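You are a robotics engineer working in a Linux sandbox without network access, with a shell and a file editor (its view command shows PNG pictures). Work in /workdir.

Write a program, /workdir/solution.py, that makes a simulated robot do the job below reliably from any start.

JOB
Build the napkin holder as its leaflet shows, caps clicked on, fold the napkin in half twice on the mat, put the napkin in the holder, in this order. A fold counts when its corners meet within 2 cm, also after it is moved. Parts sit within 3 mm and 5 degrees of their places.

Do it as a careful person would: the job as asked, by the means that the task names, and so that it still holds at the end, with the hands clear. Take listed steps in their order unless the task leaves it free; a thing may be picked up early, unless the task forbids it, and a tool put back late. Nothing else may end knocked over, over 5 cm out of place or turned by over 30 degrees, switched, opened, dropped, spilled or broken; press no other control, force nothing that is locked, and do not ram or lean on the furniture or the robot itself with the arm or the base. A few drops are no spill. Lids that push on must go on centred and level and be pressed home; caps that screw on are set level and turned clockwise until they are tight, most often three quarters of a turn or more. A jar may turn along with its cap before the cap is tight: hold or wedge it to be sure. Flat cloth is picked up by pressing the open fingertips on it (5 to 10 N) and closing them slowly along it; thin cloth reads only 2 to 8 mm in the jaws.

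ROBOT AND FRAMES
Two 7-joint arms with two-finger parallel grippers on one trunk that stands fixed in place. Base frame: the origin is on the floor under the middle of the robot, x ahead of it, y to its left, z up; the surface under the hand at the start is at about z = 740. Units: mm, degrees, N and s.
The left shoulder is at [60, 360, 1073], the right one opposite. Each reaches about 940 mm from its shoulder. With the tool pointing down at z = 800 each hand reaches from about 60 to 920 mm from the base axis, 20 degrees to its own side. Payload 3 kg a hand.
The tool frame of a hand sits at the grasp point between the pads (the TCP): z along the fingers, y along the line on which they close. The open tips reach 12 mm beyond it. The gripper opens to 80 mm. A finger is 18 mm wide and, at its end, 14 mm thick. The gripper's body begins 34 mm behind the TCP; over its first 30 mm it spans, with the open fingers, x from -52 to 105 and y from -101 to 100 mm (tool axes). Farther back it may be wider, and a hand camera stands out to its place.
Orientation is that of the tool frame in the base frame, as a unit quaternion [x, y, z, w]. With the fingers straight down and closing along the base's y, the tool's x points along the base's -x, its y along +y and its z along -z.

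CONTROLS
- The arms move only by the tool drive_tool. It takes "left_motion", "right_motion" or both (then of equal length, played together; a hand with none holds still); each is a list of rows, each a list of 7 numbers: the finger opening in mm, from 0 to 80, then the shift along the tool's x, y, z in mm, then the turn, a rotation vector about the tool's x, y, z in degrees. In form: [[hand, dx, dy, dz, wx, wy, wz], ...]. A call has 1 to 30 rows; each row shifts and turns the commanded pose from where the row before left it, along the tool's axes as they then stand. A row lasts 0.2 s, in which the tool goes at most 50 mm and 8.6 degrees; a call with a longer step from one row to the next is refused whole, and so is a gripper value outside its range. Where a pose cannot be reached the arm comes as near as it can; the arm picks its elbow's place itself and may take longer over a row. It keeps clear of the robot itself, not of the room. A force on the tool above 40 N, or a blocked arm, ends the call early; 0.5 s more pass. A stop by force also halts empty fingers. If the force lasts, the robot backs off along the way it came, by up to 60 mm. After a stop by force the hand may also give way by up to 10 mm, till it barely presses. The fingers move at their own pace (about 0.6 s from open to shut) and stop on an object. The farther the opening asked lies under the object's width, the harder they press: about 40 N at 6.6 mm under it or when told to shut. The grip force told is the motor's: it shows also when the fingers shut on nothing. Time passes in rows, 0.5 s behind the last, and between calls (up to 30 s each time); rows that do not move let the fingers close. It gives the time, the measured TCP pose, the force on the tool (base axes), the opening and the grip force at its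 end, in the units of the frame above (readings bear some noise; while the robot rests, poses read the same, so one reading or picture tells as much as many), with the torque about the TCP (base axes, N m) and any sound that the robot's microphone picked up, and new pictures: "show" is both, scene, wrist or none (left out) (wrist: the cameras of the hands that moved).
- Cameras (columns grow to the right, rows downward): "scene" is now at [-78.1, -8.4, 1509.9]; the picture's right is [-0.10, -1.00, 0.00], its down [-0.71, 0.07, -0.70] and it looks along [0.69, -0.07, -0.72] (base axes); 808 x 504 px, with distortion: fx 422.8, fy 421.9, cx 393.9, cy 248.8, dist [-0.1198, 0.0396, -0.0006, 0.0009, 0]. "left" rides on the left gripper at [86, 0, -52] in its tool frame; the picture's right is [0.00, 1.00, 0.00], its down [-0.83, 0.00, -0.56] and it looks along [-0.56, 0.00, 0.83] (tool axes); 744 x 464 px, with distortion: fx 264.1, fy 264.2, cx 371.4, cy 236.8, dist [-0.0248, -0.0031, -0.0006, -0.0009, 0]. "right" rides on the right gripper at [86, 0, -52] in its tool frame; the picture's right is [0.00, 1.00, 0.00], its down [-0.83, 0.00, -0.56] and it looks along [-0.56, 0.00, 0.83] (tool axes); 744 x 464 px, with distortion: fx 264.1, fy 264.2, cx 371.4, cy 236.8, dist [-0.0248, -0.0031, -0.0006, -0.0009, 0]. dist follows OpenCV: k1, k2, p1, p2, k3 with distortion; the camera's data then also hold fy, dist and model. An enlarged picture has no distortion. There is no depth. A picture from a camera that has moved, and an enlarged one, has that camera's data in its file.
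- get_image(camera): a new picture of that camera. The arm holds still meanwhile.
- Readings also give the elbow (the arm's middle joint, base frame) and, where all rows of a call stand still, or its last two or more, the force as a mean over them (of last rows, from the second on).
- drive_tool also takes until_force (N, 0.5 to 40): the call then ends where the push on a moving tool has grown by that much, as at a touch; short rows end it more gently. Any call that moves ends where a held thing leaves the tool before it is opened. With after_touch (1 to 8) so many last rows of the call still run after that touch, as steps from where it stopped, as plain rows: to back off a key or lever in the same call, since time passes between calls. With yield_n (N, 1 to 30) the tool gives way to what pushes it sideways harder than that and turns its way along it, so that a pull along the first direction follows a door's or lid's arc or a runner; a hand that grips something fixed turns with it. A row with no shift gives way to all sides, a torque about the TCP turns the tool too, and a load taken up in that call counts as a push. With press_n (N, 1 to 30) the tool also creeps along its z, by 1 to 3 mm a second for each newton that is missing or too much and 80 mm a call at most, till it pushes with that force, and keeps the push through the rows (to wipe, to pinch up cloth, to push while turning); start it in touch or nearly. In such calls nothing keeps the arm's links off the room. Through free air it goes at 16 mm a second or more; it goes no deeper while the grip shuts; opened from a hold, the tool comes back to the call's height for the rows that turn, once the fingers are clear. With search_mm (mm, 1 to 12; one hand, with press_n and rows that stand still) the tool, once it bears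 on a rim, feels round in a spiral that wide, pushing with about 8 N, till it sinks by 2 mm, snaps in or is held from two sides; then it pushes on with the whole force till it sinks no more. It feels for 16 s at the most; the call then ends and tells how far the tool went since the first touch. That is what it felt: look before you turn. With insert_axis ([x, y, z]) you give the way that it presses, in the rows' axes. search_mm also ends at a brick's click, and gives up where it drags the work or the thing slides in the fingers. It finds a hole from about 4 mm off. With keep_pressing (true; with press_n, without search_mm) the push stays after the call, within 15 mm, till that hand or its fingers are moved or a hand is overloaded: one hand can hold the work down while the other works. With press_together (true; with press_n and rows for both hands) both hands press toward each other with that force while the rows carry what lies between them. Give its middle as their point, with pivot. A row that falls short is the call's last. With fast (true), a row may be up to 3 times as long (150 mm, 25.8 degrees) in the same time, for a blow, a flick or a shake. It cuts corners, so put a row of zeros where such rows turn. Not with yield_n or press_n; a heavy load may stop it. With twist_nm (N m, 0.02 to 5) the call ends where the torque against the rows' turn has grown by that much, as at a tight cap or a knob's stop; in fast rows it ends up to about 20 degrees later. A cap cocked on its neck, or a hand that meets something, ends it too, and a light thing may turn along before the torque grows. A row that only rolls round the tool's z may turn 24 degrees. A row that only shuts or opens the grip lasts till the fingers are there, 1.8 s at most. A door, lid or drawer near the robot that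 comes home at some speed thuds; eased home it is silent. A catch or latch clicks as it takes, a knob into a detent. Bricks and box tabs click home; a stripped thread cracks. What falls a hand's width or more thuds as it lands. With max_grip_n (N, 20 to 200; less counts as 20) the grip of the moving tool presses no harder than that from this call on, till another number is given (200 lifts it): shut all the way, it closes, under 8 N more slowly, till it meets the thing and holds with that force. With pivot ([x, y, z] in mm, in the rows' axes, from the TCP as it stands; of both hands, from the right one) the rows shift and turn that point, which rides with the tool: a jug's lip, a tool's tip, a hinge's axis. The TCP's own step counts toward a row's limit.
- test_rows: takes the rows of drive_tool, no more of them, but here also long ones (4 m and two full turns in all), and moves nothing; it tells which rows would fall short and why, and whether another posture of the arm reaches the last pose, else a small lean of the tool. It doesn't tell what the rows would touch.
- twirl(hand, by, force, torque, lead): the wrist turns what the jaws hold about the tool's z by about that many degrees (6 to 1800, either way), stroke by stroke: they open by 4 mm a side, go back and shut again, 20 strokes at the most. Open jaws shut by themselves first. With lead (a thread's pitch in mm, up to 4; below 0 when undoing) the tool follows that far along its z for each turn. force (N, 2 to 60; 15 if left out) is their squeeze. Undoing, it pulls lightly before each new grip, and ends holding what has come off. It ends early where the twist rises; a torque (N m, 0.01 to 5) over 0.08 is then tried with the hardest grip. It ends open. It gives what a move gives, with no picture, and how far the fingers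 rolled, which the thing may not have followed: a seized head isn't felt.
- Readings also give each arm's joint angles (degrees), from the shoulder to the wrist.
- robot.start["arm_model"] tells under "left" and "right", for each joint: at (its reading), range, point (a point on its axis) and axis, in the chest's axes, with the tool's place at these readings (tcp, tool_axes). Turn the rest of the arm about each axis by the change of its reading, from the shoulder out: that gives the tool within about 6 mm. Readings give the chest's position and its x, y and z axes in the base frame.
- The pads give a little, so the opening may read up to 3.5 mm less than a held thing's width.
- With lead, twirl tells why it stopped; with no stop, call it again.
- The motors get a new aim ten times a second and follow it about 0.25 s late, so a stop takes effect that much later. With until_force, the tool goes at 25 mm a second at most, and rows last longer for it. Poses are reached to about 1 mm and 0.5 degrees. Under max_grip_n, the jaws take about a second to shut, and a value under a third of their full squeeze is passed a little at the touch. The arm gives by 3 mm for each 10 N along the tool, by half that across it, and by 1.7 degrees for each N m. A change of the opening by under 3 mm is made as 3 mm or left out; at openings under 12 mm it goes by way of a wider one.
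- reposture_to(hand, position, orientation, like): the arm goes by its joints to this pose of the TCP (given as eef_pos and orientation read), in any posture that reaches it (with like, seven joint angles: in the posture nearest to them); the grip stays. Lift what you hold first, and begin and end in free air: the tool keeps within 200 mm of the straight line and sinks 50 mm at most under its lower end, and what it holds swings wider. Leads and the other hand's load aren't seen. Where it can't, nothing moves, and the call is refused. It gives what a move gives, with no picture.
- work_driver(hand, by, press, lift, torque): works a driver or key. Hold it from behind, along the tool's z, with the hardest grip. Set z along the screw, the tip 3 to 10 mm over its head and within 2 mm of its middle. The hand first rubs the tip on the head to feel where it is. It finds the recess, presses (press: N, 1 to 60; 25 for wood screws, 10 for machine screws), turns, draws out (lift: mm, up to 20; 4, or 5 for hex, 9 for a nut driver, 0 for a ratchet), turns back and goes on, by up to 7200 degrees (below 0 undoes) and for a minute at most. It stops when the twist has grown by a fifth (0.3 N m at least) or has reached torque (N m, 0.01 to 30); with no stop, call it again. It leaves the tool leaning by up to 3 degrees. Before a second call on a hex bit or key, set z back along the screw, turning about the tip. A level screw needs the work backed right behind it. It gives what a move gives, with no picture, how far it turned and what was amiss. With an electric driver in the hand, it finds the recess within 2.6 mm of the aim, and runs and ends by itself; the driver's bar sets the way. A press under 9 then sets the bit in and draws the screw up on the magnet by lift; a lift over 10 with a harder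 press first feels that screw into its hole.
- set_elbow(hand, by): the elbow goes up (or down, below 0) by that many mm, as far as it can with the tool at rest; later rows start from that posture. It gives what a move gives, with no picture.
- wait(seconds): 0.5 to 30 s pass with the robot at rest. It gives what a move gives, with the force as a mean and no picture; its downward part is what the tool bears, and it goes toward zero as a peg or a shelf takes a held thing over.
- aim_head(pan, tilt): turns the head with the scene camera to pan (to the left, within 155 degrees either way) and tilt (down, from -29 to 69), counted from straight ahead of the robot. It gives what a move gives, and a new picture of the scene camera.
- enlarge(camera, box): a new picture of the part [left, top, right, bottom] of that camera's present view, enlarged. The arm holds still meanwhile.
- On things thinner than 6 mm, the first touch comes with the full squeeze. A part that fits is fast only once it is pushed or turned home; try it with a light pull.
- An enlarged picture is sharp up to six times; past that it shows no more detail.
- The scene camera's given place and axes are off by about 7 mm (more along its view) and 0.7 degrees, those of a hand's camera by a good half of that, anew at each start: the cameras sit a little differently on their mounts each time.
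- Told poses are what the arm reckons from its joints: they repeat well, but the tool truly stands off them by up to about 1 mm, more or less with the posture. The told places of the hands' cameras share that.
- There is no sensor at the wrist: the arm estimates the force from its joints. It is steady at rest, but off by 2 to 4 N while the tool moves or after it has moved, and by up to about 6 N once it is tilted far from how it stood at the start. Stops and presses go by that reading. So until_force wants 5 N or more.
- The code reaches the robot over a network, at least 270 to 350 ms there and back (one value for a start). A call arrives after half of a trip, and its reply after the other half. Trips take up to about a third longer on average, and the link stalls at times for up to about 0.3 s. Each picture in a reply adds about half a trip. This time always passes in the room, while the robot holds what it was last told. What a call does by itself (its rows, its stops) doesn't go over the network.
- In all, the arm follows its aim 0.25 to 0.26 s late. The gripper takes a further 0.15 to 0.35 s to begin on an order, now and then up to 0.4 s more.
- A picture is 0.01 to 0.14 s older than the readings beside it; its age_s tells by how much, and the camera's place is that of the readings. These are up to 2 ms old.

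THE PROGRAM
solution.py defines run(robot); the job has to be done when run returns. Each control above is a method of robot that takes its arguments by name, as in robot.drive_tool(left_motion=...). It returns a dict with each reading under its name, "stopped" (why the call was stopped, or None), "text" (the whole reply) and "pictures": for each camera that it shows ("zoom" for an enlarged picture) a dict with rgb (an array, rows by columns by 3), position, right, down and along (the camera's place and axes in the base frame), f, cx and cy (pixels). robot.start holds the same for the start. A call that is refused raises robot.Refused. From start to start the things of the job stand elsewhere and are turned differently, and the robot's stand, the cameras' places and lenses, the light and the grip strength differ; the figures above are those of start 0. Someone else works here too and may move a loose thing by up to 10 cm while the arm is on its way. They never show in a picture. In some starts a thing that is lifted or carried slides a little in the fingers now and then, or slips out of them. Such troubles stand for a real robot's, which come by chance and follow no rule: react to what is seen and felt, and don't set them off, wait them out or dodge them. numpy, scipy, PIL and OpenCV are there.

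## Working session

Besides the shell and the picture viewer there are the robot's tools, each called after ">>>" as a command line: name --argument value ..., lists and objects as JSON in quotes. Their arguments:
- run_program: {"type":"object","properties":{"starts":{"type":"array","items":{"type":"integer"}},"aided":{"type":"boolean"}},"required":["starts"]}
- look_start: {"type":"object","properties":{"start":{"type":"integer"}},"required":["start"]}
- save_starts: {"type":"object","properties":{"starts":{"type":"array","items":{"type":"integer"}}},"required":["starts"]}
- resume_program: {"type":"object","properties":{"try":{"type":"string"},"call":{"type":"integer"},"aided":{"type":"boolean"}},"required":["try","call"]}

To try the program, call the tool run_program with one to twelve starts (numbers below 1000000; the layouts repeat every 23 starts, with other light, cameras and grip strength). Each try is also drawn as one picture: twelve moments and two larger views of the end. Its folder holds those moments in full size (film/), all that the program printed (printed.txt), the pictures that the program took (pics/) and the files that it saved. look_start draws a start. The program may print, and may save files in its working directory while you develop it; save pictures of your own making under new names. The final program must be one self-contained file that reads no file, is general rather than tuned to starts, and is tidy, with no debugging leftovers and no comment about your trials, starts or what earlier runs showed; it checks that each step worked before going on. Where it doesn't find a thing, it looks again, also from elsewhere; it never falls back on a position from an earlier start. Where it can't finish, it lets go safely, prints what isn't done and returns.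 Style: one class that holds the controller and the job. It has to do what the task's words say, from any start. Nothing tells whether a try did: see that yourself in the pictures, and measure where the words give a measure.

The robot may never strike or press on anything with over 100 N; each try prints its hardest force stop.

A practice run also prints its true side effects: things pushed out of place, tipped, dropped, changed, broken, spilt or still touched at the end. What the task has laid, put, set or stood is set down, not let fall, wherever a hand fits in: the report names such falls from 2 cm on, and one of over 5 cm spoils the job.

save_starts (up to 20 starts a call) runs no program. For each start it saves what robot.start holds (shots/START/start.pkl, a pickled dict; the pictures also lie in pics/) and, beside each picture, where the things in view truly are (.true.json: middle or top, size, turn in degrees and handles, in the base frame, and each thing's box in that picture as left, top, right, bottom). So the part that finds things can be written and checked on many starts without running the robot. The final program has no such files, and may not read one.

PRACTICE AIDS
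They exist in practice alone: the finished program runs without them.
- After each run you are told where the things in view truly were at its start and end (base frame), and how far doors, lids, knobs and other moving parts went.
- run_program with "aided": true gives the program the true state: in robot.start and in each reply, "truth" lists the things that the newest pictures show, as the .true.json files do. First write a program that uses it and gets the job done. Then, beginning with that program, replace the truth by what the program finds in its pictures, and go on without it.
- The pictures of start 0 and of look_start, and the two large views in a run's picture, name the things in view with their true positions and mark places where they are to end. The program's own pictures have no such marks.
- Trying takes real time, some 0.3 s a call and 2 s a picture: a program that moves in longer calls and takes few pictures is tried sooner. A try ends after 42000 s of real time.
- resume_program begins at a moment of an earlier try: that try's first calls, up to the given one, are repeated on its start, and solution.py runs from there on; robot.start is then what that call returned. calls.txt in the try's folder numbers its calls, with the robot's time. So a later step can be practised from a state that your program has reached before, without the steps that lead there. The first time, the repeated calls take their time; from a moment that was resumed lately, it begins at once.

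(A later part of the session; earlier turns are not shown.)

```bash
cd /workdir && wc -l src/*.py dev/*.py && cat src/00_head.py src/10_geo.py src/20_cam.py src/25_models.py
```

```text
    36 src/00_head.py
   126 src/10_geo.py
    91 src/20_cam.py
   232 src/25_models.py
   163 src/27_find.py
   111 src/28_arm.py
   321 src/30_job.py
   198 src/32_build.py
   210 src/34_napkin.py
    12 src/39_run.py
    34 dev/cloth.py
    23 dev/e1.py
    19 dev/e10.py
    39 dev/e11.py
    32 dev/e12.py
    41 dev/e13.py
    29 dev/e2.py
    11 dev/e3.py
    32 dev/e4.py
    16 dev/e5.py
    18 dev/e6.py
    18 dev/e7.py
    16 dev/e8.py
    16 dev/e9.py
    68 dev/lib.py
    26 dev/m1.py
    13 dev/m2.py
    13 dev/m3.py
    15 dev/m4.py
    29 dev/nap.py
     7 dev/q.py
    45 dev/spy.py
    14 dev/x1.py
    17 dev/x10.py
    27 dev/x11.py
     9 dev/x12.py
    11 dev/x13.py
    12 dev/x14.py
    14 dev/x15.py
    16 dev/x16.py
    29 dev/x17.py
    24 dev/x18.py
    30 dev/x19.py
    16 dev/x2.py
    20 dev/x20.py
    41 dev/x21.py
    29 dev/x22.py
    17 dev/x23.py
     4 dev/x24.py
    12 dev/x25.py
    21 dev/x26.py
    20 dev/x3.py
    28 dev/x4.py
    28 dev/x5.py
    32 dev/x6.py
    35 dev/x7.py
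    25 dev/x8.py
    11 dev/x9.py
    38 dev/xl.py
    33 dev/xm.py
  2673 total
"""Builds the napkin holder, folds the napkin twice on the mat and lays it in the holder."""
import functools
import itertools
from collections import namedtuple

import cv2
import numpy as np
from scipy import ndimage
from scipy.spatial.transform import Rotation

HANDS = ('left', 'right')
SIDE = {'left': 1, 'right': -1}
DOWN = np.diag([-1.0, 1.0, -1.0])
TABLE, TABLE_FRONT, MAT_HALF = 740.0, 285.0, 205.0

# The kit, in mm. Heights count from the underside of each part.
BASE_HALF, FLOOR, POST_AT, POST_HALF, POST_TOP, PEG_TOP = 123.0, 8.0, 110.1, 12.0, 48.0, 56.0
PANEL_HALF, PANEL_THICK, PANEL_HIGH, RACK_FLOOR = 103.0, 6.0, 39.0, 4.0
CAP_RADIUS, CAP_SIDE, CAP_HIGH = 10.8, 11.0, 20.0

# Colours as (log R/B, log G*G/(R*B)), once the camera's cast is taken out.
COLOURS = {'table': (-0.09, 0.31), 'wood': (0.61, 0.17), 'mat': (0.60, -0.08),
           'blue': (-0.27, 0.13), 'white': (0.05, 0.01), 'check': (-0.18, -0.09)}

# The arms: limits of reach and wrist turn, and heights of the TCP.
MOST_STRETCH, MOST_TWIST = 705.0, 146.0
TRAVEL, HOVER = 900.0, 835.0

# Ways to take up the napkin and lay it down again. The jaws close from `opening` with `force` on the cloth and then
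# read `least` or more. `path` leads to the release as (ahead, height): it starts shallow, so that the free edges
# trail instead of tucking under. `sweep` lays the crease over. The cloth then lies over `span` from the release.
Pinch = namedtuple('Pinch', 'opening force least path sweep span')
FIRST_FOLD = Pinch(50, 7, 1.0, ((210, 178), (150, 148), (95, 92), (30, 32), (0, 20)), ((-20, 24), (-40, 45)), (-15, 152))
SECOND_FOLD = Pinch(80, 8, 2.2, ((190, 155), (135, 128), (86, 79), (30, 32), (0, 20)), ((-25, 24), (-50, 45)), (-35, 132))
CARRY = Pinch(80, 8, 3.0, ((170, 150), (120, 135), (78, 85), (30, 38), (0, 20)), ((-22, 24), (-28, 45)), (-54, 120))
INSET = 17.0


# ---------------------------------------------------------------- geometry

def vec(*values):
    return np.array(values, float)


def at(point, z):
    """The place above or below a point at height z."""
    return vec(point[0], point[1], z)


def norm(v):
    return np.sqrt(np.square(v).sum(-1))


def unit(v):
    return v / np.maximum(norm(v), 1e-9)[..., None]


def heading(degrees):
    """The level unit vector that points at this angle."""
    return vec(np.cos(np.radians(degrees)), np.sin(np.radians(degrees)), 0)


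def bearing(v):
    return np.degrees(np.arctan2(v[1], v[0]))


def wrap(degrees, period=360):
    return (degrees + period / 2) % period - period / 2


def turn(rotvec):
    return cv2.Rodrigues(np.radians(vec(*rotvec)))[0]


def rotvec_of(axes):
    return np.degrees(Rotation.from_matrix(axes).as_rotvec())


def spin(degrees):
    c, s, _ = heading(degrees)
    return np.array([[c, -s, 0], [s, c, 0], [0, 0, 1]])


def frame(origin, axes=np.eye(3)):
    """A 4 x 4 pose."""
    pose = np.eye(4)
    pose[:3, :3], pose[:3, 3] = axes, origin
    return pose


def inverse(pose):
    return frame(-pose[:3, :3].T @ pose[:3, 3], pose[:3, :3].T)


def apply(pose, points):
    return np.asarray(points, float) @ pose[:3, :3].T + pose[:3, 3]


def nudged(pose, step):
    """The pose, shifted by step[:3] and turned by step[3:] in its own axes."""
    return pose @ frame(step[:3], turn(step[3:]))


def yaw_of(pose):
    return bearing(pose[:, 0])


def tool(point, yaw, lean=0.0, toward=0.0):
    """A tool pose with the fingers down. At yaw 0 the camera is on the robot's side;
    the fingers lean by `lean` degrees toward the bearing `toward`."""
    return frame(point, turn(lean * heading(toward - 90)) @ spin(yaw) @ DOWN)


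def yaw_and_lean(pose):
    """Splits a tool pose's orientation into its yaw and the rotation vector of its lean."""
    axis = vec(pose[1, 2], -pose[0, 2], 0)
    lean = unit(axis) * np.degrees(np.arctan2(norm(axis), -pose[2, 2]))
    return yaw_of(turn(-lean) @ pose[:3, :3] @ DOWN), lean


def shifted(pose, shift):
    return frame(pose[:3, 3] + shift, pose[:3, :3])


def raised(pose, z):
    return frame(at(pose[:3, 3], z), pose[:3, :3])


def slide(middle, shift, angle):
    """Motions that shift a thing and turn it about its middle, from none to the whole in eight steps."""
    return [frame(middle + shift * t, spin(angle * t)) @ frame(-middle) for t in np.linspace(0, 1, 9)]


def box(pose, x, y, z):
    """A box that spans these intervals in the given frame: its middle's pose and half sizes."""
    spans = np.array([x, y, z], float)
    return pose @ frame(spans.mean(1)), np.abs(spans[:, 1] - spans[:, 0]) / 2


def moved_boxes(pose, boxes):
    return [(pose @ middle, half) for middle, half in boxes]


def distance_to_boxes(boxes, points):
    """Signed distance from each point to the nearest box."""
    nearest = np.full(len(points), np.inf)
    for middle, half in boxes:
        excess = np.abs((points - middle[:3, 3]) @ middle[:3, :3]) - half
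        nearest = np.minimum(nearest, norm(np.maximum(excess, 0)) + np.minimum(excess.max(1), 0))
    return nearest


def hidden(boxes, eye, points):
    """Whether a box stands between the eye and each point."""
    blocked = np.zeros(len(points), bool)
    for middle, half in boxes:
        start = (eye - middle[:3, 3]) @ middle[:3, :3]
        ray = (points - eye) @ middle[:3, :3] + 1e-9
        one, other = (-half - start) / ray, (half - start) / ray
        enter, leave = np.minimum(one, other).max(1), np.maximum(one, other).min(1)
        blocked |= (enter < leave) & (enter < 1) & (leave > 0)
    return blocked


# ---------------------------------------------------------------- pictures

def camera_pose(picture):
    axes = np.c_[picture['right'], picture['down'], picture['along']]
    return frame(picture['position'], Rotation.from_matrix(axes).as_matrix())


def project(view, points, camera=None):
    """Pixels of base-frame points; points outside the lens's field get pixels far off."""
    local = apply(inverse(view['camera'] if camera is None else camera), points)
    depth = np.maximum(local[..., 2], 1e-3)
    x, y = local[..., 0] / depth, local[..., 1] / depth
    r2 = np.minimum(x * x + y * y, 4.0)
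    k1, k2, p1, p2, k3 = view.get('dist', np.zeros(5))
    radial = 1 + r2 * (k1 + r2 * (k2 + r2 * k3))
    u = x * radial + 2 * p1 * x * y + p2 * (r2 + 2 * x * x)
    v = y * radial + 2 * p2 * x * y + p1 * (r2 + 2 * y * y)
    pixels = np.stack([view['f'] * u + view['cx'], view.get('fy', view['f']) * v + view['cy']], -1) - 0.5
    return np.where(r2[..., None] < 4.0, pixels, -1e4)


def inside(view, pixels, margin=0):
    height, width = view['rgb'].shape[:2]
    return ((pixels >= margin) & (pixels <= vec(width - 1, height - 1) - margin)).all(-1)


def sample(image, pixels):
    """Bilinear samples of an image at a two-dimensional array of pixels."""
    return cv2.remap(image, pixels.astype(np.float32), None, cv2.INTER_LINEAR, borderMode=cv2.BORDER_REPLICATE)


def tints(rgb):
    """Per pixel: log R/B, log G*G/(R*B) and the log of the brightness."""
    red, green, blue = cv2.split(np.log(cv2.GaussianBlur(rgb.astype(np.float32), (0, 0), 0.7) + 4))
    return cv2.merge([red - blue, 2 * green - red - blue, (red + green + blue) / 3])


def colour_cast(tint, cast):
    """Improves a guess of the camera's colour cast by the table's colour, if enough of it shows."""
    colours = tint[::4, ::4, :2].reshape(-1, 2) - COLOURS['table']
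    for radius in (0.25, 0.12, 0.08):
        table = norm((colours - cast) * (1, 1.6)) < radius
        if table.mean() < 0.08:
            break
        cast = np.median(colours[table], axis=0)
    return cast


def has_colour(tint, *names):
    """Where the nearest of the known colours is one of these."""
    distances = np.stack([norm(tint[..., :2] - np.float32(c)) for c in COLOURS.values()], -1)
    return np.isin(distances.argmin(-1), [list(COLOURS).index(name) for name in names])


def plan(view, z, middle, half, step):
    """The view as seen from straight above, for things at height z:
    the places of its cells, their tints, and which of them the camera sees."""
    xs, ys = (np.arange(m - h, m + h, step) for m, h in zip(middle, np.broadcast_to(half, 2)))
    places = np.stack(np.broadcast_arrays(xs[:, None], ys[None], z), -1)
    pixels = project(view, places)
    seen = inside(view, pixels, 2) & (sample(view['covered'], pixels) < 0.5)
    return places, sample(view['tint'], pixels), seen


def masked(view, boxes):
    """The view without the part of the picture that these boxes fill."""
    mask = view['covered'].copy()
    grid = np.array(list(itertools.product(np.linspace(-1, 1, 9), repeat=3)))
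    for middle, half in boxes:
        pixels = project(view, apply(middle, grid * half))
        pixels = pixels[pixels[:, 0] > -1e4]
        if len(pixels):
            cv2.fillConvexPoly(mask, cv2.convexHull(pixels.astype(np.int32)), 1)
    return dict(view, covered=mask)


def peaks(score, least, apart):
    """Indices of the local maxima above a threshold, best first."""
    found = np.argwhere((score == ndimage.maximum_filter(score, 5)) & (score > least))
    kept = []
    for index in sorted(map(tuple, found), key=lambda i: -score[i]):
        if all(norm(np.subtract(index, other)) > apart for other in kept):
            kept.append(index)
    return kept


def distinct(poses, apart):
    """The poses without those that lie close to an earlier one."""
    return [pose for k, pose in enumerate(poses) if all(norm(pose[:2, 3] - other[:2, 3]) > apart for other in poses[:k])]


# ---------------------------------------------------------------- shapes

def finger_boxes(opening):
    gap = opening / 2
    return [box(np.eye(4), x, (side * gap, side * (gap + thick)), z) for side in (1, -1)
            for x, thick, z in (((-9, 9), 14, (2, 12)), ((-10, 10), 20, (-13, 2)), ((-11, 11), 26, (-34, -13)))]


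def hand_boxes(opening):
    """Fingers, body, camera and wrist in the tool's frame."""
    origin = np.eye(4)
    camera = frame((90, 0, -63), turn((0, -34, 0)))
    return finger_boxes(opening) + [
        box(origin, (-22, 22), (-101, 101), (-60, -34)), box(origin, (-32, 32), (-104, 104), (-100, -60)),
        box(origin, (-52, 0), (-18, 18), (-80, -41)), box(camera, (-15, 15), (-22, 22), (-14, 14)),
        box(origin, (0, 85), (-15, 15), (-95, -62)), box(origin, (-46, 46), (-46, 46), (-260, -100))]


def grown(boxes, margin):
    return [(middle, half + margin) for middle, half in boxes]


def post_frame(corner):
    """A post's place on the holder, with x and y pointing outward."""
    return frame((0, 0, 0), spin(90 * corner)) @ frame((POST_AT, POST_AT, 0))


def slot_frame(side):
    """Where a seated panel stands on the holder, with x along it."""
    return frame((0, 0, 0), spin(90 * side)) @ frame((POST_AT, 0, FLOOR), spin(90))


def prism_edges(pose, corners, bottom, top):
    ring = list(zip(corners, corners[1:] + corners[:1]))
    edges = [((*a, z), (*b, z)) for a, b in ring for z in (bottom, top)] + [((*a, bottom), (*a, top)) for a in corners]
    return [apply(pose, edge) for edge in edges]


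def rectangle(x, y):
    return [(x, y), (-x, y), (-x, -y), (x, -y)]


def panel_box(pose):
    return box(pose, (-PANEL_HALF, PANEL_HALF), (-PANEL_THICK / 2, PANEL_THICK / 2), (0, PANEL_HIGH))


def cap_box(pose):
    return box(pose, (-CAP_RADIUS, CAP_RADIUS), (-CAP_RADIUS, CAP_RADIUS), (0, CAP_HIGH))


def cap_frame(corner):
    return post_frame(corner) @ frame((0, 0, POST_TOP))


def holder_boxes():
    boxes = [box(np.eye(4), (-BASE_HALF, BASE_HALF), (-BASE_HALF, BASE_HALF), (0, FLOOR))]
    for corner in range(4):
        boxes += [box(post_frame(corner), x, y, (0, POST_TOP)) for x, y in (
            ((-6, 12), (-6, 12)), ((-12, 0), (3.5, 12)), ((3.5, 12), (-12, 0)), ((-12, -3.5), (-12, -3.5)))]
        boxes.append(box(post_frame(corner), (-2.7, 2.7), (-2.7, 2.7), (0, PEG_TOP)))
    return boxes


def edge_outline(edges, solids, covers=()):
    """An outline function for straight edges: eye -> visible points and their directions."""
    points, directions = [], []
    for a, b in edges:
        length = norm(b - a)
        count = max(1, round(length ** 0.7 / 1.3))
        points += [a + (b - a) * t for t in np.linspace(1.5, length - 1.5, count + 2)[1:-1] / length]
        directions += [unit(b - a)] * count
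    points, directions = np.array(points), np.array(directions)
    blockers = grown(solids, -0.15) + list(covers)

    def outline(eye):
        visible = ~hidden(blockers, eye, points)
        return points[visible], directions[visible]
    return outline


def holder_outline(sides=(), corners=()):
    """The holder's edges that show with panels on these sides and caps on these corners."""
    post = [(12, 12), (-12, 12), (-12, 3.5), (-6, 3.5), (-6, -3.5), (-12, -3.5),
            (-12, -12), (-3.5, -12), (-3.5, -6), (3.5, -6), (3.5, -12), (12, -12)]
    edges, inner = [], POST_AT - POST_HALF
    for k in range(4):
        edges += [edge for edge in prism_edges(post_frame(k), post, FLOOR, POST_TOP) if edge[:, 2].max() > FLOOR]
        side = frame((0, 0, 0), spin(90 * k))
        edges += [apply(side, [(BASE_HALF, -half, z), (BASE_HALF, half, z)]) for half, z in ((BASE_HALF, 0), (inner, FLOOR))]
    covers = grown([panel_box(slot_frame(k)) for k in sides], 0.7) + [cap_box(cap_frame(k)) for k in corners]
    return edge_outline(edges, holder_boxes(), covers)


def panel_outline(whole=False):
    """The edges of a panel's top face, or of all of it; the short ones count four times."""
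    edges = prism_edges(np.eye(4), rectangle(PANEL_HALF, PANEL_THICK / 2), 0, PANEL_HIGH)
    edges = [edge for edge in edges if whole or edge[:, 2].min() > 0]
    return edge_outline(edges + [edge for edge in edges if norm(edge[1] - edge[0]) < 10] * 3, [panel_box(np.eye(4))])


def pad_outline(opening):
    """The tip and the back of the dark pads, on the camera's side of the fingers."""
    edges = []
    for side in (1, -1):
        corner = vec(8.9, side * (opening / 2 + 9.3), 9.2)
        edges += [np.array([corner, corner - (0, 0, 14)]), np.array([corner, corner - (0, side * 9, 0)])] * 6
    return edge_outline(edges, [])


def cap_outline(eye):
    """A cap's silhouette: a short cylinder under a dome."""
    rings = [(CAP_RADIUS, z) for z in np.linspace(0, CAP_SIDE, 5)[:-1]]
    rings += [(CAP_RADIUS * c, CAP_SIDE + (CAP_HIGH - CAP_SIDE) * s) for c, s, _ in map(heading, range(0, 91, 6))]
    circle = np.array([heading(a) for a in range(0, 360, 6)])
    points = np.concatenate([circle * radius + (0, 0, z) for radius, z in rings])
    axes = Rotation.align_vectors([unit(vec(0, 0, 10) - eye)], [(0, 0, 1)])[0].as_matrix()
    local = (points - eye) @ axes
    hull = points[cv2.convexHull(np.float32(local[:, :2] / local[:, 2:] * 1000), returnPoints=False)[:, 0]]
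    hull = np.vstack([hull, hull[:1]])
    along = np.r_[0, np.cumsum(norm(np.diff(hull, axis=0)))]
    even = np.stack([np.interp(np.linspace(0, along[-1], 61)[:-1], along, hull[:, k]) for k in range(3)], -1)
    return even, unit(np.roll(even, -1, 0) - np.roll(even, 1, 0))


# ---------------------------------------------------------------- fitting shapes to pictures

def edge_profiles(view, outline, pose, reach):
    """Along the normals of a shape's visible outline: how sharply the colour changes within `reach` pixels.
    `pose` is the shape's place in the camera's frame."""
    points, directions = outline(inverse(pose)[:3, 3])
    pixels = project(view, apply(pose, points), np.eye(4))
    tangents = project(view, apply(pose, points + 0.5 * directions), np.eye(4)) - pixels
    usable = inside(view, pixels, 4) & (norm(tangents) > 0.05) & (norm(tangents) < 10)
    usable[usable] = view['covered'][tuple(np.round(pixels[usable, ::-1]).astype(int).T)] < 0.5
    points, pixels, tangents = points[usable], pixels[usable], unit(tangents[usable])
    normals = tangents[:, ::-1] * (1, -1)
    offsets = np.arange(-reach, reach + 0.1, 0.5)
    if not len(points):
        return points, pixels, normals, offsets, np.zeros((0, len(offsets)))
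    lines = pixels[:, None] + normals[:, None] * np.r_[-reach - 0.5, offsets, reach + 0.5][:, None]
    colours = sum(sample(view['smooth'], lines + tangents[:, None] * k) for k in (-1, 0, 1)) / 3
    return points, pixels, normals, offsets, norm(colours[:, 2:] - colours[:, :-2])


def normal_shifts(view, place, params, points, normals):
    """How far each point moves along its normal, in pixels, per unit of each parameter."""
    here = project(view, apply(place(view, params), points), np.eye(4))
    return np.stack([((project(view, apply(place(view, params + step), points), np.eye(4)) - here) * normals).sum(1) / 0.01
                     for step in np.eye(len(params)) * 0.01], -1)


def sweep(view, outline, place, params, spans):
    """The best of a grid of parameters within the spans, by the edges that the outline then lies on."""
    points, _, normals, offsets, edges = edge_profiles(view, outline, place(view, params), 40)
    if len(points) < 10:
        return params
    edges = ndimage.maximum_filter1d(np.tanh(edges / 15), 3, axis=1)
    shifts = normal_shifts(view, place, params, points, normals)
    counts = np.clip(np.ceil(spans * np.percentile(np.abs(shifts), 80, axis=0) / 2), 0, 8).astype(int)
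    grid = np.array(list(itertools.product(*(np.linspace(-s, s, 2 * n + 1) * (n > 0) for s, n in zip(spans, counts)))))
    index = np.clip(np.round((grid @ shifts.T - offsets[0]) * 2), 0, len(offsets) - 1).astype(int)
    return params + grid[edges[np.arange(len(points)), index].sum(1).argmax()]


def fit(sightings, params, prior, spread):
    """Moves outlines onto the edges in pictures. A sighting is (view, outline, place), where place(view, params)
    gives the outline's pose in the camera's frame; the parameters are expected within `spread` of `prior`.
    Returns the parameters and, for the worst sighting, the share of its outline that lies on an edge."""
    params, spread = np.array(params, float), np.array(spread, float)
    for width in (3, 2.5, 2, 1.5, 1.2, 1, 1, 1):
        rows, targets, support = [np.diag(1 / spread)], [(prior - params) / spread], []
        for view, outline, place in sightings:
            points, _, normals, offsets, edges = edge_profiles(view, outline, place(view, params), np.ceil(2 * width) + 1)
            if len(points) < 10:
                return params, 0.0
            crest = np.zeros_like(edges)
            crest[:, 1:-1] = edges[:, 1:-1] * (edges[:, 1:-1] >= np.maximum(edges[:, :-2], edges[:, 2:]))
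            best = np.clip((np.sqrt(crest) * np.exp(-(offsets / width) ** 2 / 4)).argmax(1), 1, len(offsets) - 2)
            before, top, after = (edges[np.arange(len(best)), best + k] for k in (-1, 0, 1))
            offset = offsets[best] + np.clip(0.25 * (after - before) / (2 * top - before - after + 1e-6), -0.5, 0.5)
            weight = np.clip((top - 4) / 10, 0, 1) / (1 + (2 * offset / width) ** 2)
            rows.append(normal_shifts(view, place, params, points, normals) * weight[:, None])
            targets.append(offset * weight)
            support.append(np.mean((top > 5) & (np.abs(offset) < 1.2)))
        params = params + np.linalg.lstsq(np.vstack(rows), np.concatenate(targets), rcond=None)[0]
    return params, min(support)


def upright(params):
    """The pose of a thing that stands level: x, y, z and yaw."""
    return frame(params[:3], spin(params[3]))


def levelled(pose, z):
    return frame(at(pose[:3, 3], z), spin(yaw_of(pose)))


def track(view, outline, pose, spans, tilt=0.0):
    """Finds a thing near this pose, within these spans of x, y, z and yaw in its own axes.
    Returns its pose and the share of its outline that the picture bears out."""
    def place(view, step):
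        return inverse(view['camera']) @ nudged(pose, step)
    spans = vec(*spans[:3], 0, 0, spans[3])
    step = sweep(view, outline, place, np.zeros(6), spans)
    step = sweep(view, outline, place, step, spans / 3)
    spread = spans / 2 + (0, 0, 0, tilt, tilt, 0) + 1e-3
    step, support = fit([(view, outline, place)], step, step * (1, 1, 0, 0, 0, 1), spread)
    return nudged(pose, step), support


def calibrate(view, holder, outline):
    """Where a hand's camera truly sits, from a view of the holder that also shows the pads.
    Returns the correction to the camera's pose, the holder's pose and the support."""
    def on_holder(view, params):
        return inverse(nudged(view['camera'], params[:6])) @ holder @ upright(params[6:])

    def on_tool(view, params):
        return inverse(nudged(view['camera'], params[:6])) @ view['tool']

    def mount_for(xy):
        return np.r_[at(xy, TABLE - holder[2, 3]) @ view['camera'][:3, :3], 0, 0, 0]

    holder, _ = track(view, outline, holder, (20, 20, 16, 4))
    bare, pads = dict(view, covered=view['covered'] * 0), pad_outline(view['opening'])
    xy = sweep(bare, pads, lambda view, xy: on_tool(view, mount_for(xy)), np.zeros(2), vec(10, 10))
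    params = np.r_[mount_for(xy), np.zeros(4)]
    holder = raised(shifted(holder, at(xy, 0)), TABLE)
    params, support = fit([(view, outline, on_holder), (bare, pads, on_tool)], params, np.zeros(10),
                          (4, 4, 8, 0.5, 0.5, 0.5, 20, 20, 2, 5))
    return params[:6], holder @ upright(params[6:]), support
```

```bash
cd /workdir && cat src/28_arm.py src/30_job.py
```

```text
# ---------------------------------------------------------------- the arms

def shoulder(hand):
    return vec(60, 360 * SIDE[hand], 1073)


def stretch(hand, pose):
    """The distance from the shoulder to the wrist joint with the tool at this pose."""
    fingers = pose[:3, 2]
    back = shoulder(hand) - pose[:3, 3] + 207 * fingers
    return norm(back - 88 * unit(back - (back @ fingers) * fingers))


def twist(hand, pose):
    """How far the wrist's last joint is from the middle of its range at this pose."""
    return wrap(SIDE[hand] * (yaw_and_lean(pose)[0] - bearing(pose[:3, 3] - shoulder(hand))) + 45)


def strain(hand, pose):
    """A cost that grows as the arm nears its limits."""
    length, turned = stretch(hand, pose), abs(twist(hand, pose))
    if length > MOST_STRETCH or turned > MOST_TWIST:
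        return np.inf
    return (max(0, length - 660) / 12) ** 2 + (max(0, turned - 100) / 20) ** 2 + length / 500


def within_reach(hand, pose):
    """The pose, drawn in toward the shoulder as far as needed."""
    while stretch(hand, pose) > MOST_STRETCH - 15:
        pose = shifted(pose, 5 * unit(at(shoulder(hand) - pose[:3, 3], 0)))
    return pose


def leaning(hand, point, yaw):
    """The tool at this point and yaw, leaning no more than the arm needs to reach it."""
    toward = bearing(point - shoulder(hand))
    return next((pose for pose in (tool(point, yaw, lean, toward) for lean in range(30))
                 if stretch(hand, pose) < MOST_STRETCH - 8), tool(point, yaw, 30, toward))


def way_point(hand, pose):
    """A pose as seven numbers that can be blended: position, yaw within the wrist's range, lean."""
    yaw = bearing(pose[:3, 3] - shoulder(hand)) + SIDE[hand] * (twist(hand, pose) - 45)
    return np.r_[pose[:3, 3], yaw, yaw_and_lean(pose)[1]]


def motion_rows(points, opening):
    """The rows of drive_tool that lead through these way points."""
    poses = [frame(p[:3], turn(p[4:]) @ spin(p[3]) @ DOWN) for p in points]
    steps = [inverse(a) @ b for a, b in zip(poses, poses[1:])]
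    return [np.r_[opening, step[:3, 3], rotvec_of(step[:3, :3])].tolist() for step in steps]


def misfit(one, other):
    """Distance and angle between two poses."""
    step = inverse(one) @ other
    return norm(step[:3, 3]), norm(rotvec_of(step[:3, :3]))


def surface_points(boxes):
    points = [np.zeros((0, 3))]
    for middle, half in boxes:
        axes = [np.linspace(-h, h, 2 + int(h / 4)) for h in half]
        grid = np.stack(np.meshgrid(*axes), -1).reshape(-1, 3)
        points.append(apply(middle, grid[(np.abs(grid) > half - 1e-6).any(1)]))
    return np.concatenate(points)


@functools.lru_cache(maxsize=None)
def room_around_hand(opening):
    """The distance to the hand on a 4 mm grid in the tool's frame, and where that grid begins."""
    grid = np.stack(np.mgrid[-80:133:4, -128:129:4, -260:41:4], -1)
    return distance_to_boxes(hand_boxes(opening), grid.reshape(-1, 3)).reshape(grid.shape[:3]), grid[0, 0, 0]


def crowding(pose, opening, obstacles):
    """A cost that grows as the hand at this pose nears the obstacles."""
    distances, origin = room_around_hand(opening)
    room = ndimage.map_coordinates(distances, ((apply(inverse(pose), obstacles) - origin) / 4).T, order=1, cval=99).min(initial=99)
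    return np.inf if room < 2 else (max(0, 14 - room) / 3) ** 2


def cheapest(options, extra_cost, enough=12):
    """Of (cost, option) pairs, the one that costs least with its extra cost. That is only worked out
    where it can matter, and only till there are enough workable options."""
    best = (np.inf, None)
    for cost, option in sorted(options, key=lambda pair: pair[0]):
        if cost >= best[0] or not enough:
            break
        cost += extra_cost(option)
        enough -= cost < np.inf
        best = min(best, (cost, option), key=lambda pair: pair[0])
    return best


def hand_pair(grip, half, height, ahead=0.0):
    """The tools on either side of a frame on the table, with their cameras outward; one that leans stands higher."""
    poses = {hand: leaning(hand, apply(grip, (ahead, SIDE[hand] * half, height)), yaw_of(grip) - 90 * SIDE[hand]) for hand in HANDS}
    return {hand: shifted(pose, (0, 0, 0.4 * norm(yaw_and_lean(pose)[1]) * (height < 50))) for hand, pose in poses.items()}


def pair_distance(grip, half, ahead=0.0):
    """How far from its shoulder the farther hand of such a pair is."""
    return max(norm((apply(grip, (ahead, SIDE[hand] * half, 0)) - shoulder(hand))[:2]) for hand in HANDS)


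def pair_cost(poses, opening, obstacles):
    return sum(crowding(pose, opening, obstacles) + strain(hand, pose) / 10 + (norm(yaw_and_lean(pose)[1]) / 12) ** 2
               for hand, pose in poses.items())


# ---------------------------------------------------------------- the job

class Trouble(Exception):
    """A step didn't work."""


class Misfit(Trouble):
    """A part is still held, but doesn't sit in the fingers as it should or doesn't go in."""


class NapkinJob:
    def __init__(self, robot):
        self.robot = robot
        self.reading = dict(robot.start)
        self.grip = dict.fromkeys(HANDS, 80.0)
        self.mount = {}
        self.cast = dict.fromkeys(HANDS + ('scene',), np.zeros(2))
        self.holder = self.leaflet = self.rack = self.mat = self.napkin = None
        self.seated, self.capped = set(), set()
        self.loose_panels, self.loose_caps = [], []
        self.folds, self.stowed = 0, False

    # ------------------------------------------------------------ moving

    def call(self, control, **arguments):
        reply = getattr(self.robot, control)(**arguments)
        self.reading.update(reply)
        return reply

    def pose(self, hand):
        return frame(self.reading[hand + '_eef_pos'], Rotation.from_quat(self.reading[hand + '_orientation']).as_matrix())

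    def width(self, hand):
        return self.reading[hand + '_width']

    def drive(self, ways, step=40.0, **options):
        """Moves the hands in step with each other through their lists of poses."""
        points = {hand: [way_point(hand, self.pose(hand))] for hand in ways}
        count = 0
        for goals in zip(*ways.values()):
            legs = {hand: way_point(hand, goal) - points[hand][-1] for hand, goal in zip(ways, goals)}
            rows = 1 + int(max(max(norm(leg[:3]) / step, (abs(leg[3]) + norm(leg[4:])) / 8) for leg in legs.values()))
            for hand, leg in legs.items():
                points[hand] += [points[hand][-1] + leg * k / rows for k in range(1, rows + 1)]
            count += rows
        for first in range(0, count, 30):
            motions = {hand + '_motion': motion_rows(points[hand][first:first + 31], self.grip[hand]) for hand in ways}
            reply = self.call('drive_tool', **motions, **options)
            if reply['stopped']:
                break
        return reply

    def move(self, ways, step=40.0, tolerance=4.0, **options):
        """Like drive, but the hands have to get there."""
        for _ in range(3):
            stopped = self.drive(ways, step, **options)['stopped']
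            if stopped:
                raise Trouble(f'a move was stopped: {stopped}')
            ways = {hand: way[-1:] for hand, way in ways.items()}
            distance, angle = np.max([misfit(self.pose(hand), way[0]) for hand, way in ways.items()], axis=0)
            if distance < tolerance and angle < tolerance:
                return
        if distance > tolerance + 4 or angle > tolerance + 2:
            raise Trouble('a hand fell short of its goal')

    def travel(self, goals, **options):
        """Takes the hands up, across and down to their goals."""
        ways = {}
        for hand, goal in goals.items():
            start = self.pose(hand)
            low = TRAVEL if norm(start[:2, 3] - goal[:2, 3]) > 30 or misfit(start, goal)[1] > 10 else 0
            ways[hand] = [raised(start, max(start[2, 3], low)), raised(goal, max(goal[2, 3], low)), goal]
        self.move(ways, **options)

    def hold_still(self, hands, rows=1, **options):
        return self.call('drive_tool', **{hand + '_motion': [[self.grip[hand]] + [0] * 6] * rows for hand in hands}, **options)

    def set_grip(self, hands, opening):
        self.grip.update(dict.fromkeys(hands, float(opening)))
        self.hold_still(hands, 2)

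    def rise(self, hands, z=HOVER):
        """Draws the hands straight up, slowly at first."""
        low = [hand for hand in hands if self.pose(hand)[2, 3] < z - 5]
        if low:
            self.move({hand: [raised(self.pose(hand), z)] for hand in low}, step=15)

    def park(self, *hands):
        rests = {hand: tool((380, 600 * SIDE[hand], 1080), 0) for hand in hands}
        away = {hand: rest for hand, rest in rests.items() if misfit(self.pose(hand), rest)[0] > 20}
        if away:
            self.travel(away)

    def make_room_for(self, hand):
        self.park(*(other for other in HANDS if other != hand))

    # ------------------------------------------------------------ looking

    def look(self, camera):
        picture = self.call('get_image', camera=camera)['pictures'][camera]
        tint = tints(picture['rgb'])
        self.cast[camera] = colour_cast(tint, self.cast[camera])
        tint[..., :2] -= self.cast[camera]
        view = dict(picture, tint=tint, smooth=cv2.GaussianBlur(np.float32(picture['rgb']), (0, 0), 0.6),
                    camera=nudged(camera_pose(picture), self.mount.get(camera, np.zeros(6))),
                    covered=np.zeros(tint.shape[:2], np.float32))
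        if camera == 'scene':
            return view
        view.update(tool=self.pose(camera), opening=self.width(camera))
        view = masked(view, moved_boxes(view['tool'], grown(hand_boxes(0)[6:7], 4)))
        view['body'] = view['covered']
        return masked(view, moved_boxes(view['tool'], grown(finger_boxes(view['opening']), 4)))

    def views(self, hand, point, yaw=0.0, heights=(930, 1060)):
        """Views of a place from above, then from higher up and from either side."""
        self.make_room_for(hand)
        for aside, z in [(0, z) for z in heights] + [(130, heights[-1]), (-130, heights[-1])]:
            place = at(point, z) + spin(yaw) @ (0.3 * (865 - z), aside, 0)
            self.travel({hand: within_reach(hand, tool(place, yaw))})
            yield self.look(hand)

    def overviews(self):
        """Views of the table from the head, with the hands out of the way."""
        self.park(*HANDS)
        for pan, tilt in ((0, 47), (-22, 50), (22, 50), (0, 60)):
            self.call('aim_head', pan=pan, tilt=tilt)
            yield self.look('scene')

    def track_holder(self, view, spans=(8, 8, 2, 2)):
        """The holder's pose in this view if it is about where it was, else None."""
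        pose, support = track(view, holder_outline(self.seated, self.capped), self.holder, spans, tilt=0.3)
        if support < 0.72:
            return None
        self.holder = levelled(pose, TABLE)
        return frame(pose[:3, 3], self.holder[:3, :3])

    def spot_holder(self, view):
        """Takes the holder's rough place from a view that shows it anywhere."""
        rough = find_holder(view)
        if rough is not None:
            before = 0 if self.holder is None else yaw_of(self.holder)
            self.holder = frame(rough[:3, 3], spin(before + wrap(yaw_of(rough) - before, 90)))
        return rough is not None

    def measure_holder(self, hand):
        """Looks at the holder from above; the first time, this also calibrates the hand's camera."""
        self.make_room_for(hand)
        for attempt in range(5):
            if self.holder is None or attempt in (2, 4):
                if not any(self.spot_holder(view) for view in self.overviews()):
                    break
            yaw = wrap(yaw_of(self.holder), 90)
            view = next(self.views(hand, self.holder[:3, 3], yaw, heights=(930 if attempt != 1 else 1000,)))
            if hand in self.mount and self.track_holder(view) is not None:
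                return view
            if not self.spot_holder(view):
                continue
            if hand in self.mount:
                if self.track_holder(view, (20, 20, 2, 4)) is not None:
                    return view
                continue
            mount, pose, support = calibrate(view, self.holder, holder_outline(self.seated, self.capped))
            if support > 0.75 and norm(pose[:2, 3] - view['tool'][:2, 3]) < 180:
                self.mount[hand], self.holder = mount, levelled(pose, TABLE)
                return dict(view, camera=nudged(view['camera'], mount))
        raise Trouble("the holder isn't found")

    def built_boxes(self):
        """The holder with what is on it so far."""
        parts = [panel_box(slot_frame(side)) for side in self.seated] + [cap_box(cap_frame(k)) for k in self.capped]
        return moved_boxes(self.holder, holder_boxes() + parts)

    def obstacles(self, but=None):
        """Points on everything that the hands have to keep clear of."""
        boxes = self.built_boxes()
        boxes += [panel_box(pose) for _, pose in self.loose_panels if pose is not but]
        boxes += [cap_box(pose) for pose in self.loose_caps if pose is not but]
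        if self.leaflet is not None:
            boxes.append(box(self.leaflet @ frame((-3, 0, 0), turn((0, 27, 0))), (0, 1), (-500, 400), (0, 200)))
        return surface_points(boxes)

    def survey(self):
        """Finds the holder, which way its grain runs, and the leaflet that stands behind it."""
        for hand in HANDS:
            view = self.measure_holder(hand)
        if not grain_runs_along_x(view, self.holder):
            self.holder = self.holder @ frame((0, 0, 0), spin(90))
        self.see_caps()

    def see_panels(self, view):
        """Lists the panels that stand in the rack, as this view shows them."""
        view = masked(view, grown(self.built_boxes(), 3))
        found = []
        for colour in ('blue', 'white'):
            for rough in find_panels(view, colour, view['tool'][:2, 3], 260)[:5]:
                pose, support = track(view, panel_outline(), rough, (8, 3, 1, 2))
                if support > 0.85 and panel_colour(view, pose) == colour:
                    found.append((colour, levelled(pose, TABLE + RACK_FLOOR)))
        self.loose_panels = found

    def find_panel(self, colour):
        """Looks for a panel of this colour: in the rack, and for the rack if that is not yet known."""
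        for attempt in range(2):
            if self.rack is None or attempt:
                near = self.holder[:2, 3] - (0, 200)
                spotted = (find_panels(masked(view, grown(self.built_boxes(), 25)), colour, near, (250, 300))
                           for view in self.overviews())
                self.rack = next((poses[0][:3, 3] for poses in spotted if poses), at(near, TABLE))
            for view in self.views('right', self.rack, heights=(910, 1000)):
                self.see_panels(view)
                if any(name == colour for name, _ in self.loose_panels):
                    self.rack = np.mean([pose[:3, 3] for _, pose in self.loose_panels], axis=0)
                    return
        raise Trouble(f'no {colour} panel is found')

    def caps_in(self, view, middle, half):
        """The caps that stand on the table in this part of a view."""
        view = masked(view, grown(self.built_boxes(), 1))
        found = []
        for rough in find_caps(view, middle, half):
            pose, support = track(view, cap_outline, rough, (6, 6, 0.3, 0))
            pose = frame(at(pose[:3, 3], TABLE))
            found.append((support + stands_out_white(view, pose), pose))
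        return distinct([pose for score, pose in sorted(found, key=lambda pair: -pair[0]) if score > 1.62], 15)

    def see_caps(self):
        """Lists the loose caps, and notes where the leaflet stands."""
        middle, wanted = self.holder[:3, 3] + (130, 0, 0), 4 - len(self.capped)
        self.loose_caps = []
        for view in self.views('right', middle, heights=(950, 1040)):
            leaflet = find_leaflet(view, middle)
            self.leaflet = self.leaflet if leaflet is None else leaflet
            self.loose_caps = distinct(self.loose_caps + self.caps_in(view, middle[:2] - (50, 0), (280, 400)), 15)[:wanted]
            if len(self.loose_caps) == wanted and self.leaflet is not None:
                return

    # ------------------------------------------------------------ handling parts

    def pick(self, hand, part, locate, grasp, opening, widths):
        """Takes the part that stands at this pose. `locate(view, pose)` gives its pose in a close view,
        `grasp` is the tool's pose on the part, and `widths` what the jaws should then read."""
        self.make_room_for(hand)
        self.grip[hand] = float(opening)
        for _ in range(4):
            self.travel({hand: raised(part @ grasp, HOVER)})
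            part = locate(self.look(hand), part)
            if misfit(self.pose(hand), raised(part @ grasp, HOVER))[0] < 6:
                break
        else:
            raise Trouble("the part doesn't stay where it is")
        goal = part @ grasp
        self.move({hand: [raised(goal, 822)]}, step=10, tolerance=1.5)
        self.move({hand: [goal]}, step=10, tolerance=1.5, until_force=9)
        held = inverse(self.pose(hand)) @ part
        self.take(hand, widths)
        return held

    def take(self, hand, widths):
        """Shuts the jaws on a part that should read between these widths, and lifts it."""
        opening = self.grip[hand]
        self.set_grip([hand], 0)
        if not widths[0] < self.width(hand) < widths[1]:
            self.set_grip([hand], opening)
            raise Trouble('the jaws missed the part')
        self.rise([hand], 850)

    def set_down(self, hand, held, yaw, force):
        """Lowers the held part, turned to this yaw, till it bears on the middle of the holder's floor."""
        self.rise([hand], TRAVEL)
        for attempt in range(3):
            goal = frame(at(self.holder[:3, 3], TABLE + FLOOR), spin(yaw)) @ inverse(held)
            self.travel({hand: shifted(goal, (0, 0, 100))})
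            before = self.holder
            if self.track_holder(self.look(hand)) is None:
                self.measure_holder(hand)
            if misfit(before, self.holder)[0] < 10:
                break
        self.move({hand: [shifted(goal, (0, 0, 45))]}, step=15)
        self.drive({hand: [shifted(goal, (0, 0, -8))]}, step=3, until_force=force)
        return goal @ held

    def line_up(self, hand, held, shape, locate_held, above):
        """Brings the held part to the pose `above` on the holder, by pictures that show both.
        Returns the part's pose in the hand and the holder's pose as the last picture shows it."""
        hover = 30
        for _ in range(10):
            self.travel({hand: shifted(self.holder @ above, (0, 0, hover)) @ inverse(held)}, step=40 if hover else 12)
            view = self.look(hand)
            held = inverse(view['tool']) @ locate_held(view, view['tool'] @ held)
            holder = self.track_holder(masked(view, grown([shape(view['tool'] @ held)], 1)))
            if holder is None:
                self.rise([hand], TRAVEL)
                self.measure_holder(hand)
                hover = 30
            elif hover:
                hover = 0
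            else:
                return held, holder
        raise Misfit("the part can't be lined up with the holder")

    def settle(self, hand, goal, tolerance):
        """Corrects the tool till it stands this close to the goal, sideways."""
        for _ in range(6):
            if norm(self.pose(hand)[:2, 3] - goal[:2, 3]) < tolerance:
                break
            self.drive({hand: [goal]}, step=10)

    def loosen(self, hand, opening):
        """Takes the load off the tool, then opens the jaws."""
        for _ in range(4):
            push = self.reading[hand + '_contact_force'][2]
            if push < 5:
                break
            self.drive({hand: [shifted(self.pose(hand), (0, 0, 0.3 * push))]}, step=2)
        self.set_grip([hand], opening)

    def let_go(self, hand, opening):
        self.loosen(hand, opening)
        self.rise([hand], 850)
```

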